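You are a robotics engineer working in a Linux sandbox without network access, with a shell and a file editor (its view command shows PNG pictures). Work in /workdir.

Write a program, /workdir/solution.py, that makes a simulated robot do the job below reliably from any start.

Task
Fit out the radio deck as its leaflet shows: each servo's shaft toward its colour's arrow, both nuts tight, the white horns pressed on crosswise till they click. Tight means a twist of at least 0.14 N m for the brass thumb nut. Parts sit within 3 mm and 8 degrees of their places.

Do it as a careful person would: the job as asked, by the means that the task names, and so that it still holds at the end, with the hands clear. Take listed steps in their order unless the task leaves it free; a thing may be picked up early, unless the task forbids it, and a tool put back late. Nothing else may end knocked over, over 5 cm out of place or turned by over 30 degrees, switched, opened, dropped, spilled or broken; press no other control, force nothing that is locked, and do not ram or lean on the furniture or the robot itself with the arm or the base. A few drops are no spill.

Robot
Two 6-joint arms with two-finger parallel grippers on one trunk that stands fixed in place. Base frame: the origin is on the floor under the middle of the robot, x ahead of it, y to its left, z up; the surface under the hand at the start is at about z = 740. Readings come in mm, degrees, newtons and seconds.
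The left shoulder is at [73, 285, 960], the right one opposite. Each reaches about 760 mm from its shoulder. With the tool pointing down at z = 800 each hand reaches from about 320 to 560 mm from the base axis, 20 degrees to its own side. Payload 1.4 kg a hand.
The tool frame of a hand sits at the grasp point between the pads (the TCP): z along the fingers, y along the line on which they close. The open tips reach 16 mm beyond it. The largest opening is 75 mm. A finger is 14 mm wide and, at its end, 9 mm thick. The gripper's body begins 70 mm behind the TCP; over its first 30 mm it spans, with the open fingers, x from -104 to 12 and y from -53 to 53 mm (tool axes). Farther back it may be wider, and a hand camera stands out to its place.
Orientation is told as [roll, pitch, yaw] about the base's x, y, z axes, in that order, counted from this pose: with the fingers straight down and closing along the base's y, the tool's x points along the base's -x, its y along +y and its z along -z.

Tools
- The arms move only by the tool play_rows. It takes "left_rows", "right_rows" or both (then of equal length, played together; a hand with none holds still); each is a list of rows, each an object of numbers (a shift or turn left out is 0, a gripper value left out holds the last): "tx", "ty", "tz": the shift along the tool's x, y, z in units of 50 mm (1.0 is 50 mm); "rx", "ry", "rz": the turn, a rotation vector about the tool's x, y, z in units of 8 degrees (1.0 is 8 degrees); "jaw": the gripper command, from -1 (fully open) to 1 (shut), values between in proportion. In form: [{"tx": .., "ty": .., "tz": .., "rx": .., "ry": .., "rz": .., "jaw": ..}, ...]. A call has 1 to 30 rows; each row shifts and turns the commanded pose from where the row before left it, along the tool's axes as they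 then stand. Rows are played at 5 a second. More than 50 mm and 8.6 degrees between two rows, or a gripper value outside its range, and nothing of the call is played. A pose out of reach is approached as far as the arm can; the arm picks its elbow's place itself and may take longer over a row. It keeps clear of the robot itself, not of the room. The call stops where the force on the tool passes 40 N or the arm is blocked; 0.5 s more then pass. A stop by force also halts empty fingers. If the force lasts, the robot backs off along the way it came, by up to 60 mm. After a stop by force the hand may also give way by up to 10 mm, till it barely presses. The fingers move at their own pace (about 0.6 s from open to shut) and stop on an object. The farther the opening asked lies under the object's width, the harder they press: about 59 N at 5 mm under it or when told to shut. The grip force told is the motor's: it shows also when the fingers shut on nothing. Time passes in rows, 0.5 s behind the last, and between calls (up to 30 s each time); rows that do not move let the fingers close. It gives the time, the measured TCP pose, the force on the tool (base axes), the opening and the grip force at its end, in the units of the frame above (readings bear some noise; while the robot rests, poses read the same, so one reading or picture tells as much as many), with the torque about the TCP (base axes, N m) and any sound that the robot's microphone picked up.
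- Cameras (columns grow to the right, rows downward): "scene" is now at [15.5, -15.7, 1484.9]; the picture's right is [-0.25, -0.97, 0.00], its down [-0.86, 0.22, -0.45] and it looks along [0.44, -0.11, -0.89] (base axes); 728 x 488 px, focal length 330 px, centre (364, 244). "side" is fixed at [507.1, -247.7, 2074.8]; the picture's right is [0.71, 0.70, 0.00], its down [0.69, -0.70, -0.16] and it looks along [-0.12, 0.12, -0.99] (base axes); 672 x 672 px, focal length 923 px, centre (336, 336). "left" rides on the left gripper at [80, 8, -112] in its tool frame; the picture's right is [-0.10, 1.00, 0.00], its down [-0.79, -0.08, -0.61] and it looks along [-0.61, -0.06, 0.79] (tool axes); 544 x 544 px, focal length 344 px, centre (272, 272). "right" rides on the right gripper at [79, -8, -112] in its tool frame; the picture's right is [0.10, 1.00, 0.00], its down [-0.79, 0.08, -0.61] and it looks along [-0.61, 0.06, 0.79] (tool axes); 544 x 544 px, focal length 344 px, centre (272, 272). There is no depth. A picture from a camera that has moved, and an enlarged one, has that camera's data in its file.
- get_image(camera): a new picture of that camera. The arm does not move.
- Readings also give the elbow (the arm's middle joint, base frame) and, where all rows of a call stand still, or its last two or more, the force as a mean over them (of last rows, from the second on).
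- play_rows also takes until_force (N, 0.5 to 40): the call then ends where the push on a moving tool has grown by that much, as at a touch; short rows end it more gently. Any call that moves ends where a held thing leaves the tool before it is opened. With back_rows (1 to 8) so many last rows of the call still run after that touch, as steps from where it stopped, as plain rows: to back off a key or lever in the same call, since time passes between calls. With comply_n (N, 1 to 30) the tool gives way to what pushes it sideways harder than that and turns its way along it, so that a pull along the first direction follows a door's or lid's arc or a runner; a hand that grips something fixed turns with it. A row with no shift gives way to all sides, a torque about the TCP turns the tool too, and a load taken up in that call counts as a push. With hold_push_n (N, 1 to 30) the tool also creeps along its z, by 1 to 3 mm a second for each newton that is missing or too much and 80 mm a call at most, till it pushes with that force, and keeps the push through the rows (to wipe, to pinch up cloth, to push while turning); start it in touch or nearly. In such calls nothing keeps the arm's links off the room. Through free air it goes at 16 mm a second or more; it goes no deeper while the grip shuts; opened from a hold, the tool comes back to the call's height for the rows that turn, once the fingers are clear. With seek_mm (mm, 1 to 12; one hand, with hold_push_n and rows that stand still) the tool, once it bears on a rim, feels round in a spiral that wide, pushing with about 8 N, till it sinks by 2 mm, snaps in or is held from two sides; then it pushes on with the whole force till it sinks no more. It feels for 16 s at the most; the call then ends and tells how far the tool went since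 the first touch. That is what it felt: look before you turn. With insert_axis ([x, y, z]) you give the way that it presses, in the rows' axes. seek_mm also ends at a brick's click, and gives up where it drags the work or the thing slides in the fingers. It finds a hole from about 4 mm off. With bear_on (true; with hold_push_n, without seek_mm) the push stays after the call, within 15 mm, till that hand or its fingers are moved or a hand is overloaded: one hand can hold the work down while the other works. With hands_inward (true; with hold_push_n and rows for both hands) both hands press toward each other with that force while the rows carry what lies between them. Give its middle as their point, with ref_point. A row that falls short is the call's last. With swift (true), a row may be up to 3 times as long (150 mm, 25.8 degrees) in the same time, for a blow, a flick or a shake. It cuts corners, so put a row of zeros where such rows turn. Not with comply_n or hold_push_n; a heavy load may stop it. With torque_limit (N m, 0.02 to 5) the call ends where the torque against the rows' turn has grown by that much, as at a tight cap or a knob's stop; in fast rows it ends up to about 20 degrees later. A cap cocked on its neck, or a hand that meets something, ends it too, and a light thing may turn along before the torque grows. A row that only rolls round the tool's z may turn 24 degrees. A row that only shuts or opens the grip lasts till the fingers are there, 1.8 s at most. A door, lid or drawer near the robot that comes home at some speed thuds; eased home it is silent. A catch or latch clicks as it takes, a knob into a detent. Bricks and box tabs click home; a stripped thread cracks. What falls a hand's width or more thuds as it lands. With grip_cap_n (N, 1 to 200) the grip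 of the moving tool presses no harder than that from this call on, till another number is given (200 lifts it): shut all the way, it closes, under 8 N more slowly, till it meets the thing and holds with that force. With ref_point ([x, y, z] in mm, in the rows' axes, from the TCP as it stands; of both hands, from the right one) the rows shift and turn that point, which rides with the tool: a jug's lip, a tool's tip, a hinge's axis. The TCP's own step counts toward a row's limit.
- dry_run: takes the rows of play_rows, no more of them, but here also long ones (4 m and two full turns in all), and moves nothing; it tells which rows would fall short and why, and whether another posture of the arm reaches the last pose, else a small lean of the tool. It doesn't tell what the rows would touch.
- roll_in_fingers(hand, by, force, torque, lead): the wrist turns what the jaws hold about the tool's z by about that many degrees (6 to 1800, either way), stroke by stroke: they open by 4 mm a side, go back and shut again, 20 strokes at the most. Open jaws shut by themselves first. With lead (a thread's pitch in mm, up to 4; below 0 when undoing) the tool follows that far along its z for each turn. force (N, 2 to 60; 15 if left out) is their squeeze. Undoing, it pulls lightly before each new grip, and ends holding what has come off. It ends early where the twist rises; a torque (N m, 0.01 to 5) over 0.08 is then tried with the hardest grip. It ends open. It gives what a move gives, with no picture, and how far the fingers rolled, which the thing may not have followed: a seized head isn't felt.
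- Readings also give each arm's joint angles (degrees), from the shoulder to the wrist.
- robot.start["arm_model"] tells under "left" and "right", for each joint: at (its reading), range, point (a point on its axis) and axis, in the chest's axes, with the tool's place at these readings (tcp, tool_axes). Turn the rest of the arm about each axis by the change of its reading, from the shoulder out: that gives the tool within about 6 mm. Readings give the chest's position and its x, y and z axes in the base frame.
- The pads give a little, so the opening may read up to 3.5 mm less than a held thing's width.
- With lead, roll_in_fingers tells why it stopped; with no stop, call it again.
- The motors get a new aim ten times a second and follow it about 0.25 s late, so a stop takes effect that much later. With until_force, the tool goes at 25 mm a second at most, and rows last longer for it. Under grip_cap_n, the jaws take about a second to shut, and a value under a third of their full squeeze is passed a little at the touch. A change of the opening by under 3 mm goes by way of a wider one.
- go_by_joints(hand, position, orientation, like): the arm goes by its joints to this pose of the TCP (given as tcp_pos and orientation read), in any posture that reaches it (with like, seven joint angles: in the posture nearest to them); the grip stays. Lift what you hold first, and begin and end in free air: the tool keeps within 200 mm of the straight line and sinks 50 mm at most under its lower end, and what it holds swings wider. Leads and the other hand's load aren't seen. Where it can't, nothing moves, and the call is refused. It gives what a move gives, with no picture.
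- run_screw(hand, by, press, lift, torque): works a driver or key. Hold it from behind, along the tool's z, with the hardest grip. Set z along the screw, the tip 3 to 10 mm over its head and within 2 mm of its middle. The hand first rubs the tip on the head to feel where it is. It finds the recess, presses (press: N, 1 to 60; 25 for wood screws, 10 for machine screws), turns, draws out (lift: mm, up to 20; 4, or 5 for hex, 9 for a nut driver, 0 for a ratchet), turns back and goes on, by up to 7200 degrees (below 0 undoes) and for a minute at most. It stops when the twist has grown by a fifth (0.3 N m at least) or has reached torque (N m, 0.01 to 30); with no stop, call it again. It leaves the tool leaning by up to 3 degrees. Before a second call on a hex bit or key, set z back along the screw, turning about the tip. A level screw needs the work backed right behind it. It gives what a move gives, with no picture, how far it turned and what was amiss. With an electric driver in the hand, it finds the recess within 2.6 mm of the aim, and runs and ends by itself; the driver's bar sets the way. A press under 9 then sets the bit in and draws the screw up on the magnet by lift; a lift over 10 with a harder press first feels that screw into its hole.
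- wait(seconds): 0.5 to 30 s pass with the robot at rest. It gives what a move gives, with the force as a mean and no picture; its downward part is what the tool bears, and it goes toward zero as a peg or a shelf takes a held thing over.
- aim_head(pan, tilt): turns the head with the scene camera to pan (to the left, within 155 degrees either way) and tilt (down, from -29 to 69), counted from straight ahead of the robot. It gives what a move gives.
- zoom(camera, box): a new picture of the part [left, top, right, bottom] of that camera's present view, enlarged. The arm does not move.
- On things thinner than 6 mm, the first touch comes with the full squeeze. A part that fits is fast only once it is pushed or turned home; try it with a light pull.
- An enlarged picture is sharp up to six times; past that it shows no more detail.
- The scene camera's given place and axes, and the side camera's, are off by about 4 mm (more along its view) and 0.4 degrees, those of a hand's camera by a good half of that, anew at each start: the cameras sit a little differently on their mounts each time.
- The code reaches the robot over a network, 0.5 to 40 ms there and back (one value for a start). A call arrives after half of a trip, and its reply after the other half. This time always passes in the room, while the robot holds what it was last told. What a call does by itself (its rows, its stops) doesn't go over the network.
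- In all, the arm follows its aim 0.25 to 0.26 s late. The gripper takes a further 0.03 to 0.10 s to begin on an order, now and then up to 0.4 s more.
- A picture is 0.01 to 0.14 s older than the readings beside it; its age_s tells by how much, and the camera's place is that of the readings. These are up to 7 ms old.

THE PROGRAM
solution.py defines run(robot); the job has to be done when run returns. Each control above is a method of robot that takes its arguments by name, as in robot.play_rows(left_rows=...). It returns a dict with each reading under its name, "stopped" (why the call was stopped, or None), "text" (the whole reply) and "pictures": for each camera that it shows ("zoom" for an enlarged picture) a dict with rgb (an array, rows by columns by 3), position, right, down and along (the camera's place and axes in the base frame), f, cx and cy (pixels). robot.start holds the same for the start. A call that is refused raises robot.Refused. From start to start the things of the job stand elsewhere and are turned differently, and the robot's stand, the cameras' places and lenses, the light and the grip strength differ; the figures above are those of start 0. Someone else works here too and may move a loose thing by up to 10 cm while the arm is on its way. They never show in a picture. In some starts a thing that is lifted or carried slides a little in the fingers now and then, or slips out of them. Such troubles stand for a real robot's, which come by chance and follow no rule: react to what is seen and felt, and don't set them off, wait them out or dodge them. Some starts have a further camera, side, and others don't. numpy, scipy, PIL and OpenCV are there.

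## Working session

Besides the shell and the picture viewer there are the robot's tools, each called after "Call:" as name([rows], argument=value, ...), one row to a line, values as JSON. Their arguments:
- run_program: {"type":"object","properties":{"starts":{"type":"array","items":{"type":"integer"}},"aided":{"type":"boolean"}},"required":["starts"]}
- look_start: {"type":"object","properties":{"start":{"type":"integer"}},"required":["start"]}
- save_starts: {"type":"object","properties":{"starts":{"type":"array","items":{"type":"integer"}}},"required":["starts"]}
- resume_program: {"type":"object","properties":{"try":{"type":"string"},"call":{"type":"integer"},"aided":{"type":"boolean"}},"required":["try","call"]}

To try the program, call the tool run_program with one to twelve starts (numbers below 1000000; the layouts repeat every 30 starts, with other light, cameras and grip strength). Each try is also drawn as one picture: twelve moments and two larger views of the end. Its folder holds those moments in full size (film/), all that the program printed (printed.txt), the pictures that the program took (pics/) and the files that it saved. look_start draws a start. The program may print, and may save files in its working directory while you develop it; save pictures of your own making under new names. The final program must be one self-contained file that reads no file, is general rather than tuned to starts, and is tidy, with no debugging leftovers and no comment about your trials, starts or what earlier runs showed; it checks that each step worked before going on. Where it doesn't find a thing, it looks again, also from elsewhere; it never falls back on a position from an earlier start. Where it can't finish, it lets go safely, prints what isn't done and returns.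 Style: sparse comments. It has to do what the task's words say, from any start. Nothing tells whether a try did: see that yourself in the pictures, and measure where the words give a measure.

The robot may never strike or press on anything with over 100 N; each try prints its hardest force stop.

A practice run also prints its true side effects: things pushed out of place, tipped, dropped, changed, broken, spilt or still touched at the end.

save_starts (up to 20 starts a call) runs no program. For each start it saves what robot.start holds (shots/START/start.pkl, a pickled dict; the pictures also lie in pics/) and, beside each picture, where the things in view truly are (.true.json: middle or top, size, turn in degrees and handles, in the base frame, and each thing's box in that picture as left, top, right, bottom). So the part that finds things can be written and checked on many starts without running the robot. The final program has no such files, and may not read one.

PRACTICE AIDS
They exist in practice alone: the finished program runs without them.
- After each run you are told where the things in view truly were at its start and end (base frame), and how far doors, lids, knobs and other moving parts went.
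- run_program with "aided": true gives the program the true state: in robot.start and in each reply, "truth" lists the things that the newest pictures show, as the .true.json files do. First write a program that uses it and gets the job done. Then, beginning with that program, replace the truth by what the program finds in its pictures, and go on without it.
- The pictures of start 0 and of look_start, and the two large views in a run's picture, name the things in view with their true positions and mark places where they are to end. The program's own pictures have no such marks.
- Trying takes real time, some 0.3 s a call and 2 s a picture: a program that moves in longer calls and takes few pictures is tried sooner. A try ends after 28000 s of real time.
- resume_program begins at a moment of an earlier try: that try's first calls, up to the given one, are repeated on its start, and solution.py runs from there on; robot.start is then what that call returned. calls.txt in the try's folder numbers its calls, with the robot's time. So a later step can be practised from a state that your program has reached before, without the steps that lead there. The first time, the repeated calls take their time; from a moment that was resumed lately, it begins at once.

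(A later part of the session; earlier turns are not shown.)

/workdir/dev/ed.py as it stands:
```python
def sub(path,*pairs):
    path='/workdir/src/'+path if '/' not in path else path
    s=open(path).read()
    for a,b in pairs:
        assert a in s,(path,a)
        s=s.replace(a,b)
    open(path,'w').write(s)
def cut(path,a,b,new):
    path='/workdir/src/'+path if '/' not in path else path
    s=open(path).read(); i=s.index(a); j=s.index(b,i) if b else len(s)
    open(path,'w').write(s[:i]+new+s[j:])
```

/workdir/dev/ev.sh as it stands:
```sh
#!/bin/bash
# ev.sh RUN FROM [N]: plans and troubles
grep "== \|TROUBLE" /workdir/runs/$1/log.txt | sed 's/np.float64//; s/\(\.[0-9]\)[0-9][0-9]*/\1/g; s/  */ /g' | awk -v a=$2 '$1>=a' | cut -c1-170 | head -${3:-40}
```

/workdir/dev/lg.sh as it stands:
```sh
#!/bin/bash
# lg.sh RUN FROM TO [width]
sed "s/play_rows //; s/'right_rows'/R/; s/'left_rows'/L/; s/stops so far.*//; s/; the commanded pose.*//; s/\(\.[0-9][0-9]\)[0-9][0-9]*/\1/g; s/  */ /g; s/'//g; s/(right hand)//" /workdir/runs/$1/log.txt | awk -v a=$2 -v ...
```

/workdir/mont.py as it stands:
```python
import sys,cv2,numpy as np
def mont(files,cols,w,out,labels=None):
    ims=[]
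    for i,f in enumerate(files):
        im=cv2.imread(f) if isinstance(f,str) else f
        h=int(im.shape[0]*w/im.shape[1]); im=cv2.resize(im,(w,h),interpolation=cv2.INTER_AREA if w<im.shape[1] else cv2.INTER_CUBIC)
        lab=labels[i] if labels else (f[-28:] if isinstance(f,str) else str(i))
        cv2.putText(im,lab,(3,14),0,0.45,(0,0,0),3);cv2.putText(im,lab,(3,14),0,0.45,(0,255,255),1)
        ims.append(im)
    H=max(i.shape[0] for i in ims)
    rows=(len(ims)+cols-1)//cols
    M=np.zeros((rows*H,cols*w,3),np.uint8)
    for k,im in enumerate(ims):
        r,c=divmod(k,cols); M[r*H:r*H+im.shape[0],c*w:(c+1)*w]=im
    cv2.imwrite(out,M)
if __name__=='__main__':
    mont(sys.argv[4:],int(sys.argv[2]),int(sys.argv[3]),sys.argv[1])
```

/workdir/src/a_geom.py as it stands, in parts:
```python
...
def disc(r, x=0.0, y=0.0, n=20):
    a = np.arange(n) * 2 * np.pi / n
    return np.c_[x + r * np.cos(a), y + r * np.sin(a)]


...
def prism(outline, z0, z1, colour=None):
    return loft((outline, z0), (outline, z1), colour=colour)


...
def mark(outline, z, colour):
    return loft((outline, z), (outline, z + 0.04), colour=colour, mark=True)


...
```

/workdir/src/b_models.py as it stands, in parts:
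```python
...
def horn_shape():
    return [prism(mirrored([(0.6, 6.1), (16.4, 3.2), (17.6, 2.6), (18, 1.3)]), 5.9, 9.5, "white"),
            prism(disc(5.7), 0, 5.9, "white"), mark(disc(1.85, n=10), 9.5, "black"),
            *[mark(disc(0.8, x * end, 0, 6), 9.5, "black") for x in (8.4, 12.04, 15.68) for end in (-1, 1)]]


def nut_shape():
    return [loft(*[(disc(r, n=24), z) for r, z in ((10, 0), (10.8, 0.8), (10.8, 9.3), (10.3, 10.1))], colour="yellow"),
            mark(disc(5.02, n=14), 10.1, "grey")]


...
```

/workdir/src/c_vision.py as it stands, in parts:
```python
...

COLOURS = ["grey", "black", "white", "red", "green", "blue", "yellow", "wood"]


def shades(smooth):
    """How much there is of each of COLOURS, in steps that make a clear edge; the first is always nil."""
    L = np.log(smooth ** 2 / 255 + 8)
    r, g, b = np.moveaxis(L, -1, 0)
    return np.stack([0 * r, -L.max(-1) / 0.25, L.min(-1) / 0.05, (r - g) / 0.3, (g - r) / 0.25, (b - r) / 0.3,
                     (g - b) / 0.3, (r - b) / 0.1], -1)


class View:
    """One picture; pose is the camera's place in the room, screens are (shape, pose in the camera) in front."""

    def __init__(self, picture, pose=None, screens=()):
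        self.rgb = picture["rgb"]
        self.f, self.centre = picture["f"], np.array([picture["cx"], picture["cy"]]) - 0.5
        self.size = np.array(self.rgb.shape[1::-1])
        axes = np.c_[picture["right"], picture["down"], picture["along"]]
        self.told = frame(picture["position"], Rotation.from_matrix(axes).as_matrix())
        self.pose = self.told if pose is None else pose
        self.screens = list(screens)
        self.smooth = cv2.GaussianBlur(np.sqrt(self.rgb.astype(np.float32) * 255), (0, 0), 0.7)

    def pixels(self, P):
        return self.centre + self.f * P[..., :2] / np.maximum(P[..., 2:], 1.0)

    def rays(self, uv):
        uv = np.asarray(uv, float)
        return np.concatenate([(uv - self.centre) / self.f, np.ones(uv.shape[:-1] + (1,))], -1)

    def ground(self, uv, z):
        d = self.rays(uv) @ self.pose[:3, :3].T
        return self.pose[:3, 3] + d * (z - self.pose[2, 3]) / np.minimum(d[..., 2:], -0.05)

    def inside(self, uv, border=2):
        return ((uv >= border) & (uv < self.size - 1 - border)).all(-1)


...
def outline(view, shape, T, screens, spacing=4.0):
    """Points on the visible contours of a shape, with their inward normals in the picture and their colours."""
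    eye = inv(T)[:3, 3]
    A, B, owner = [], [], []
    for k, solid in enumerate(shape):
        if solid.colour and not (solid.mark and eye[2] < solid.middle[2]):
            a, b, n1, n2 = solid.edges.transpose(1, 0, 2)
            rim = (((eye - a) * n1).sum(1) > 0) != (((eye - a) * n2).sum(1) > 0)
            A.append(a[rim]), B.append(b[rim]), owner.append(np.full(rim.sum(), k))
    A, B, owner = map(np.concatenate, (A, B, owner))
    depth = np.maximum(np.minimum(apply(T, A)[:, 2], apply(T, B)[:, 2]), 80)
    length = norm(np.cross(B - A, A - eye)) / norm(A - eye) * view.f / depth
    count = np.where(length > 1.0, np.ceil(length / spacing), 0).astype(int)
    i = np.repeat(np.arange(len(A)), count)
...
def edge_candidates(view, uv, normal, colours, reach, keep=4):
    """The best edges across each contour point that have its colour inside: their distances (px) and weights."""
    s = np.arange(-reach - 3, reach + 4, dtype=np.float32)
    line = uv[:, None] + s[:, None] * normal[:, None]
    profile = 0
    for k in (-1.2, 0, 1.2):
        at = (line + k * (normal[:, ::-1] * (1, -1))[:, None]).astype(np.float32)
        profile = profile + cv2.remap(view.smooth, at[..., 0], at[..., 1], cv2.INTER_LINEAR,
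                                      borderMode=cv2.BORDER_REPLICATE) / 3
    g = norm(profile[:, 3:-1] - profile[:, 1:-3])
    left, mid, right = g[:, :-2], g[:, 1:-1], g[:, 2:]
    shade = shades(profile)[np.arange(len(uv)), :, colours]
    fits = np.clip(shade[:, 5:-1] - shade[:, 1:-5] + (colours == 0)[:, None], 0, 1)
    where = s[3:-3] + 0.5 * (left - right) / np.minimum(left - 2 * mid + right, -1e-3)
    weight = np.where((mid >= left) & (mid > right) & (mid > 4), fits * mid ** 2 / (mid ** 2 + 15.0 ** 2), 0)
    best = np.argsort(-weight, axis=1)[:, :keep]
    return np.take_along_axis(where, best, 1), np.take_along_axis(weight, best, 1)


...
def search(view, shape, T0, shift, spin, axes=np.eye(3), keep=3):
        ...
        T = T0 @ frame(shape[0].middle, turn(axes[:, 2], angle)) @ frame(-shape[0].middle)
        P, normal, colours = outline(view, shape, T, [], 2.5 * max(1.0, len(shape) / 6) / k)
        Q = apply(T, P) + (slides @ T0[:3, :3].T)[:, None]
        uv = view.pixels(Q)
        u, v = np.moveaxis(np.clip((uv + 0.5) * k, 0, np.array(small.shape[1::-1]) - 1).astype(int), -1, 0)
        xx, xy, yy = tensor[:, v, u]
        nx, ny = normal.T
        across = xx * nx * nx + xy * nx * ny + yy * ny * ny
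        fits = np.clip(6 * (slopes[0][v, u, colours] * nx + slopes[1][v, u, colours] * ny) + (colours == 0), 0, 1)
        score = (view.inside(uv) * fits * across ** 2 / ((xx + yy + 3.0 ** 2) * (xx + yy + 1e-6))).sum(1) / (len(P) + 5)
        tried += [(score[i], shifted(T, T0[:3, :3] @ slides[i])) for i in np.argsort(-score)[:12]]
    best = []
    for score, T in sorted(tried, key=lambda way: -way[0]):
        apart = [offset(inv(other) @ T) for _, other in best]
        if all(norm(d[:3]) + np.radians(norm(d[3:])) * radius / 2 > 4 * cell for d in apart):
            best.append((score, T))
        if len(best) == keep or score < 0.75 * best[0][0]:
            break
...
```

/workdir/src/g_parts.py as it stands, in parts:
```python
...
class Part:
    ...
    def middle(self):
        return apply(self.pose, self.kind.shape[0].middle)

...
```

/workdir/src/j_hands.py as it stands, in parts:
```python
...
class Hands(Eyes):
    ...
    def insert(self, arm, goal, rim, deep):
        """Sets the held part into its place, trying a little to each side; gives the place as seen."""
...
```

View /workdir/tmp/m.png

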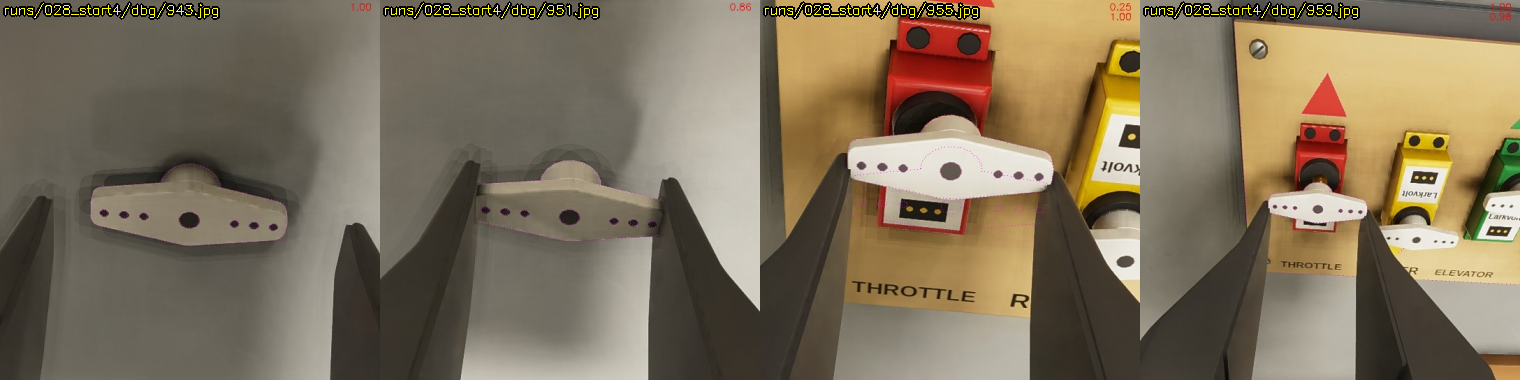

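```bash
cd /workdir && f(){ grep -v " sight " | sed 's/{R.*F /F /' | cut -c1-120; }; dev/lg.sh 028_start11 760 803 220 | f | grep -v " at " | awk 'NR<=14 || NR>20'; echo; dev/lg.sh 028_start23 2390 2428 220 | f | tail -14;  echo; grep -n "heard" runs/026_start4/log.txt | cut -c1-12
```

```text
766 F [0.2, -0.4, 1.0] T [0.0, 0.0, -0.02] w 34.5 58.1
769 held 34.5 [-0. -0.2 1.7 -4.2 -0.1 -0.4]
773 miss [-1. -3.7 3.9 4.1 -0.4 1.7]
777 miss [-1. -0.8 -0.4 0.7 -0. 0. ]
777 enter [-1. -0.8 10.6 0.7 -0. 0. ] [ 1.1 -1.6 -2.2]
778 enter [-0.4 -0.5 10.1 0.4 -0. 0. ] [ 1.2 -1.5 -2.9]
779 enter [ 0.2 0.3 9.7 0.4 -0. -0.1] [ 0.7 -1. -3.6]
780 enter [ 1.3 -1. 6.6 -0.3 -0.3 -0.1] [ 1.7 0.1 -1.5]
781 enter [ 1.3 -1.1 5.9 -0.3 -0.4 -0.1] [ 2.3 0.6 -2. ]
782 enter [-0.6 -0. 3.8 0.1 0.1 -0.1] [ 1.8 -0.5 -1.2]
784 press [-1.2 -0.9 1.4 0.2 0.3 0. ] 4.95 1.5
785 press [-1. -0.9 0.9 0.2 0.3 0. ] 6.95 2.6
786 press [-1.3 -1. 0.4 0.2 0.3 0. ] 8.95 4.9
787 press [-1.7 -1.4 0.4 0.2 0.4 0.1] 11.45 6.4
794 press [-1.8 -1.2 -1.2 -0.1 0.7 0.2] 27.25 14.9
795 press [-1.9 -1.3 -1.3 -0.1 0.7 0.2] 29.65 15.9
796 press [-2. -1.4 -1.4 -0.2 0.7 0.2] 32.05 17.1
797 F [-0.7, -2.5, 20.2] T [-0.13, 0.21, -0.03] w 34.5 58.0 heard: snap
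797 press [-2. -1.5 -1.7 -0.6 1. 0.3] 34.25 20.2
802 fitted horn on the yellow servo 0.99 [ 0.3 -0.8 1.3 -2.1 -0.2 0.1]
802 == plan horn inf [] [ 470.7 -463.2 740. 0. 0. 29.9]
802 == by relay 15.30
802 == relay horn right 12.2 45 False [ 470.7 -463.2 740. 0. 0. 29.9] [ 400. -150.9 740. -0. -0. -120. ]

2411 enter [-0.5 1.3 9.2 0.2 0.2 0.2] [-1.2 -0.6 -1.3]
2412 enter [-0.5 0.9 9.3 0.1 0.1 -0. ] [-1.4 -0.8 -1.4]
2413 enter [-0.5 0.8 9.3 0.1 0.1 -0. ] [-1.8 -1. -1.4]
2414 enter [-0.6 0.8 9.2 0.1 0.1 -0. ] [-2.2 -1.3 -1.3]
2415 enter [-0.3 -1.7 8.1 -0.2 -0. 0.2] [-0.2 -1.3 -0.3]
2416 enter [ 0.4 -1.3 8.2 -0.2 -0. -0. ] [ 0.2 -0.7 -0.4]
2417 enter [-0.1 -0.8 8.4 -0.3 -0. -0. ] [ 0.4 -1. -0.5]
2418 enter [ 0.4 -0.5 7.2 -0.3 -0.1 -0. ] [ 0.4 -0.6 -1.5]
2419 enter [ 0.2 -0.1 4.9 0.2 -0. -0. ] [ 0.3 -0.5 -0.4]
2420 enter [ 0.6 -0.1 3.1 -0.1 -0.1 -0. ] [ 0.4 -0.1 -0.9]
2422 press [ 0.3 -0.3 0. -0.1 -0.1 -0. ] 3.48 2.7
2423 press [-0.3 -0.2 -0.3 -0.1 -0.1 0.2] 5.68 5.8
2424 F [-0.8, -1.4, 10.1] T [0.01, 0.04, 0.05] w 34.6 55.1 heard: snap
2424 press [-0.2 -0.1 -0.4 -0.2 -0. 0.1] 8.08 10.1

616:821     
```

```bash
cd /workdir && dev/lg.sh 028_start29 1465 1484 130 | sed 's/{R.*F /F /'; dev/lg.sh 028_start29 1412 1416 250| sed 's/{R.*F /F /' | tail -4; dev/lg.sh 028_start8 807 820 130 | sed 's/{R.*F /F /'; dev/lg.sh 028_start8 843 877 130| sed 's/{R.*F /F /' | awk 'NR<22'; ls runs/028_start29/dbg/14[678]?.jpg runs/028_start8/dbg/8[0-7]?.jpg | sed 's/.*dbg.//' | tr '\n' ' '
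```

```text
1465 sight deck 1.00 [ 1. -0.5 1.8 -0.3 0.5 0.4]
1465 sight horn 0.99 [-0.5 -0. 1. 2. -0.8 0.2]
1465 fitted horn on the yellow servo 0.99 [-0.5 -0. 1. 2. -0.8 0.2]
1465 == plan horn inf [] [ 400.6 -119.3 749.5 -179.9 -5.7 0. ]
1465 == by relay 49.42
1465 == relay horn right 36 45 True [ 400.6 -119.3 749.5 -179.9 -5.7 0. ] [ 392.7 -148.7 749.6 105. -0. -0. ]
1468 sight horn 0.82 [ -6.1 -2.4 0.5 -14.5 1.1 4. ]
1470 sight horn 0.96 [-0.3 1.5 0. 4.5 -0.8 -4.3]
1479 at [ 0.4 -0.4 0.8 -0.1 -0.3 0.4]
1480 F [-0.3, 0.3, 1.3] T [-0.05, 0.01, -0.05] w 35.0 15.6
1484 sight horn 0.21 [ 0.4 -0.5 2.8 -0.7 1.2 -0.8]
1484 sight horn 0.25 [ 0. -1.7 -5.3 13.9 0. -0. ]
1484 TROUBLE the horn is not in the fingers as it was
1415 sight horn 0.32 [ -0.4 3. -13. 15.7 -4.3 2.9]
1415 held 35.1 [ 0.3 -0.3 -1.4 -2.2 0.1 0.2]
1416 F [4.6, -0.1, -1.3] T [-0.03, 0.0, 0.02] w 23.0 0.2 stopped in row 7 : the held thing left the tool
1416 TROUBLE the right arm was stopped on its way
807 == plan horn inf [] [ 443.8 -238.9 747.8 94.5 -29.8 -44.2]
807 == by relay 28.95
807 == relay horn right 36 30 True [ 443.8 -238.9 747.8 94.5 -29.8 -44.2] [ 465. -151.2 755.7 -2.2 37.5 163.9]
810 sight horn 0.89 [-0.7 -1. -0.6 -0.1 -0.6 0.7]
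812 sight horn 0.85 [ 0.2 -1.4 -0.2 -0.3 -0.5 0.4]
815 at [ 1.1 -0.6 0.6 0.1 0.3 0.2]
816 F [0.2, 0.0, 0.8] T [-0.02, 0.03, 0.01] w 34.3 49.8
820 sight horn 0.50 [-0.3 0.7 -1.2 -0.3 0.4 0.5]
820 sight horn 0.51 [-0.4 1. -0.8 0.3 0.5 0.4]
820 TROUBLE the horn is not in the fingers as it was
843 sight horn 0.27 [ 5.5 -1.5 -0.1 0.3 -0.3 -16.5]
843 sight horn 0.85 [ 0.8 1.7 3.4 3.9 -17.3 -10. ]
843 sight horn 0.27 [-0. 0.4 -2.5 2.4 46.1 -0.6]
843 sight horn 0.58 [ 2. -1.2 -2.7 -3.1 -18.8 4.1]
843 sight horn 0.16 [-2.2 0.6 6.2 -0.4 42.3 -0. ]
843 sight horn 0.45 [ 0. 0.4 0.4 5.5 2.4 21.3]
843 sight horn 0.22 [-10.1 6.8 0. -0.5 1.6 -28.8]
843 sight horn 0.44 [-0. -0.4 0.4 -5.4 -2.4 21.4]
843 sight horn 0.22 [ 10.1 -6.8 0. 0.5 -1.6 -28.8]
843 sight horn 0.86 [-5.3 7.3 1.5 1.2 0.7 -3.3]
843 == plan horn inf [] [ 471.3 -137.9 746.8 92.9 -5.7 -21.6]
843 == by relay 19.10
843 == relay horn right 36 45 True [ 471.3 -137.9 746.8 92.9 -5.7 -21.6] [ 465.1 -150.2 741.8 -1.7 25.6 167.6]
846 sight horn 0.66 [ 0.7 -0.4 2. 2.1 -1.6 0.7]
846 TROUBLE the horn is not where it was
851 sight deck 1.00 [-0.3 0.5 1.3 -0.1 0.1 0.2]
851 sight horn 0.12 [-0. -1.6 0.5 -2. -0.9 10.4]
851 fitted horn on the red servo 0.12 [-0. -1.6 0.5 -2. -0.9 10.4]
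855 sight horn 0.27 [ -2.6 -5.7 -0.5 0.1 0.2 -17.4]
855 sight horn 0.69 [ 2.5 -0.3 3.2 5.2 -17.6 -7. ]
855 sight horn 0.27 [ 0.1 -0.1 -3.3 2.1 48.3 1. ]
1465.jpg 1468.jpg 1470.jpg 1484.jpg 802.jpg 805.jpg 810.jpg 812.jpg 820.jpg 834.jpg 837.jpg 838.jpg 839.jpg 842.jpg 843.jpg 846.jpg 851.jpg 854.jpg 855.jpg 856.jpg 857.jpg 858.jpg 861.jpg 862.jpg 865.jpg 870.jpg 873.jpg 874.jpg 877.jpg 
```

```bash
cd /workdir && a=runs/028_start29/dbg; b=runs/028_start8/dbg; python mont.py tmp/m.png 4 380 $a/1468.jpg $a/1470.jpg $a/1484.jpg $a/1415.jpg $b/812.jpg $b/r820.png $b/r843.png $b/846.jpg
```

```text
(no output)
```

View /workdir/tmp/m.png

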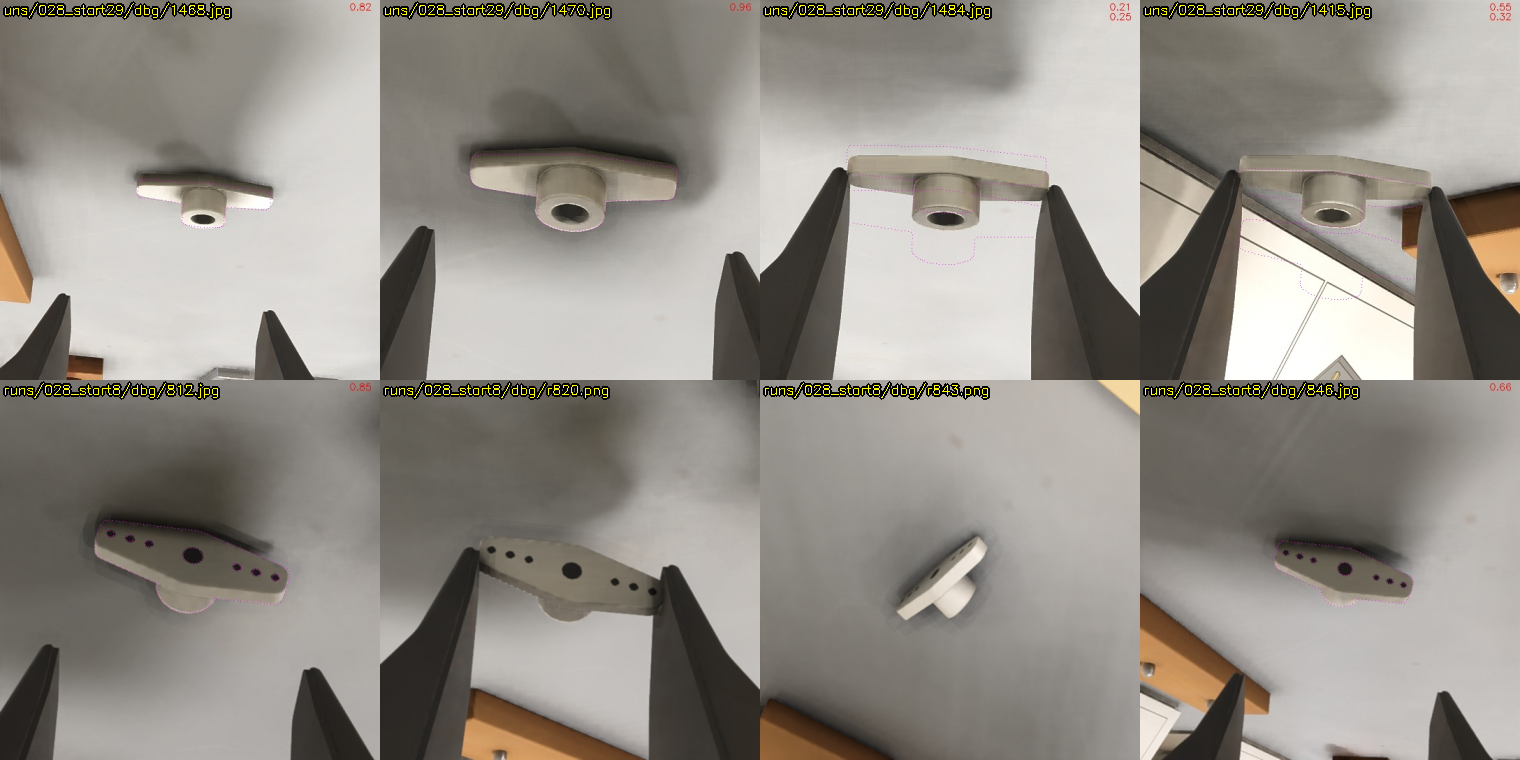

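```bash
cd /workdir && cp -r src old/src_028
python - <<'EOF'
import sys; sys.path.insert(0,'dev')
from ed import *
# ---- models and vision
sub('b_models.py',
("""prism(disc(5.7), 0, 5.9, "white"), mark(disc(1.85, n=10), 9.5, "black"),""","""prism(disc(5.7), 0, 5.9, "white"), mark(disc(1.85, n=10), 9.5, "black"), mark(disc(3.2, n=12), -0.04, "black"),"""),
("""mark(disc(5.02, n=14), 10.1, "grey")]""","""mark(disc(5.02, n=14), 10.1, "grey"), mark(disc(3.4, n=14), -0.04, "grey")]"""))
sub('c_vision.py',
('''COLOURS = ["grey", "black", "white", "red", "green", "blue", "yellow", "wood"]
''','''COLOURS = ["grey", "black", "white", "red", "green", "blue", "yellow", "wood"]
WHITE, WOOD = COLOURS.index("white"), COLOURS.index("wood")
'''),
('''class View:''','''def has_colour(rise, colours):
    """Whether the shades rise across an edge as they do into these colours. White in the shade is only warmer."""
    rise[..., 0], rise[..., WHITE] = 1, np.maximum(rise[..., WHITE], rise[..., WOOD] - 0.2)
    return np.clip(np.take_along_axis(rise, np.broadcast_to(colours, rise.shape[:-1])[..., None], -1)[..., 0], 0, 1)


class View:'''),
("if solid.colour and not (solid.mark and eye[2] < solid.middle[2]):","if solid.colour and not (solid.mark and (eye[2] - solid.middle[2]) * solid.middle[2] < 0 and abs(solid.middle[2]) > 0):"),
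("""    shade = shades(profile)[np.arange(len(uv)), :, colours]
    fits = np.clip(shade[:, 5:-1] - shade[:, 1:-5] + (colours == 0)[:, None], 0, 1)
""","""    shade = shades(profile)
    fits = has_colour(shade[:, 5:-1] - shade[:, 1:-5], colours[:, None])
"""),
("""        fits = np.clip(6 * (slopes[0][v, u, colours] * nx + slopes[1][v, u, colours] * ny) + (colours == 0), 0, 1)
""","""        fits = np.clip(6 * np.maximum(*(slopes[0][v, u, c] * nx + slopes[1][v, u, c] * ny for c in (colours, ALSO[colours])))
                       + (colours == 0), 0, 1)
"""))
# simpler: index table
cut('c_vision.py','def has_colour(','class View:','')
sub('c_vision.py',
('''WHITE, WOOD = COLOURS.index("white"), COLOURS.index("wood")
''','''# In the shade a white part is no lighter than the table, but still warmer.
ALSO = np.array([COLOURS.index("wood" if colour == "white" else colour) for colour in COLOURS])
'''),
("if solid.colour and not (solid.mark and (eye[2] - solid.middle[2]) * solid.middle[2] < 0 and abs(solid.middle[2]) > 0):","if solid.colour:"),
("""    shade = shades(profile)
    fits = has_colour(shade[:, 5:-1] - shade[:, 1:-5], colours[:, None])
""","""    shade = shades(profile)[np.arange(len(uv)), :, np.stack([colours, ALSO[colours]])]
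    fits = np.clip((shade[..., 5:-1] - shade[..., 1:-5]).max(0) + (colours == 0)[:, None], 0, 1)
"""))
EOF
cat dev/replay.py; grep -n "ALSO" src/c_vision.py
```

```text
from dv import *
SHAPES={'deck':DECK,'holder':HOLDER,'palm':PALM,'f-1':FINGERS[-1],'f1':FINGERS[1],**{k.name:k.shape for k in KINDS}}
def sights(run):
    f=open(f'/workdir/runs/{run}/sights.pkl','rb')
    while True:
        try: call,pose,fl,c,scr,name,guess,sigma,reach,scr2,a,k,T,found=pickle.load(f)
        except EOFError: return
        rgb=cv2.imread(f'/workdir/runs/{run}/dbg/r{call:03d}.png')[:,:,::-1]
        v=View(dict(rgb=rgb,f=fl,cx=c[0]+.5,cy=c[1]+.5,right=pose[:3,0],down=pose[:3,1],along=pose[:3,2],position=pose[:3,3]),pose,[(SHAPES[n],P) for n,P in scr])
        yield dict(call=call,view=v,name=name,shape=SHAPES.get(name),guess=guess,sigma=sigma,reach=reach,screens=[(SHAPES.get(n,DECK[1:2]),P) for n,P in scr2],a=a,k=k,T=T,found=found)
7:ALSO = np.array([COLOURS.index("wood" if colour == "white" else colour) for colour in COLOURS])
102:    shade = shades(profile)[np.arange(len(uv)), :, np.stack([colours, ALSO[colours]])]
168:        fits = np.clip(6 * np.maximum(*(slopes[0][v, u, c] * nx + slopes[1][v, u, c] * ny for c in (colours, ALSO[colours])))
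```

```bash
cd /workdir; wc -l src/*.py; ls dev
```

```text
  128 src/a_geom.py
   69 src/b_models.py
  179 src/c_vision.py
   48 src/d_kin.py
  202 src/e_arm.py
   66 src/f_room.py
  147 src/g_parts.py
  241 src/h_bench.py
  338 src/i_find.py
  127 src/j_hands.py
  260 src/k_job.py
 1805 total
base0.py
bundle.py
dbg.py
dv.py
e1.py
e10.py
e11.py
e12.py
e13.py
e2.py
e3.py
e4.py
e5.py
e6.py
e7.py
e8.py
e9.py
ed.py
ev.sh
go.py
known.py
lg.sh
mk.sh
mkknown.py
nutin.py
nuts.py
plot.py
replay.py
t1.py
t10.py
t11.py
t12.py
t13.py
t14.py
t15.py
t16.py
t17.py
t18.py
t19.py
t2.py
t20.py
t21.py
t22.py
t23.py
t24.py
t25.py
t26.py
t27.py
t28.py
t29.py
t3.py
t30.py
t4.py
t5.py
t6.py
t7.py
t8.py
t9.py
truth.py
util.py
```

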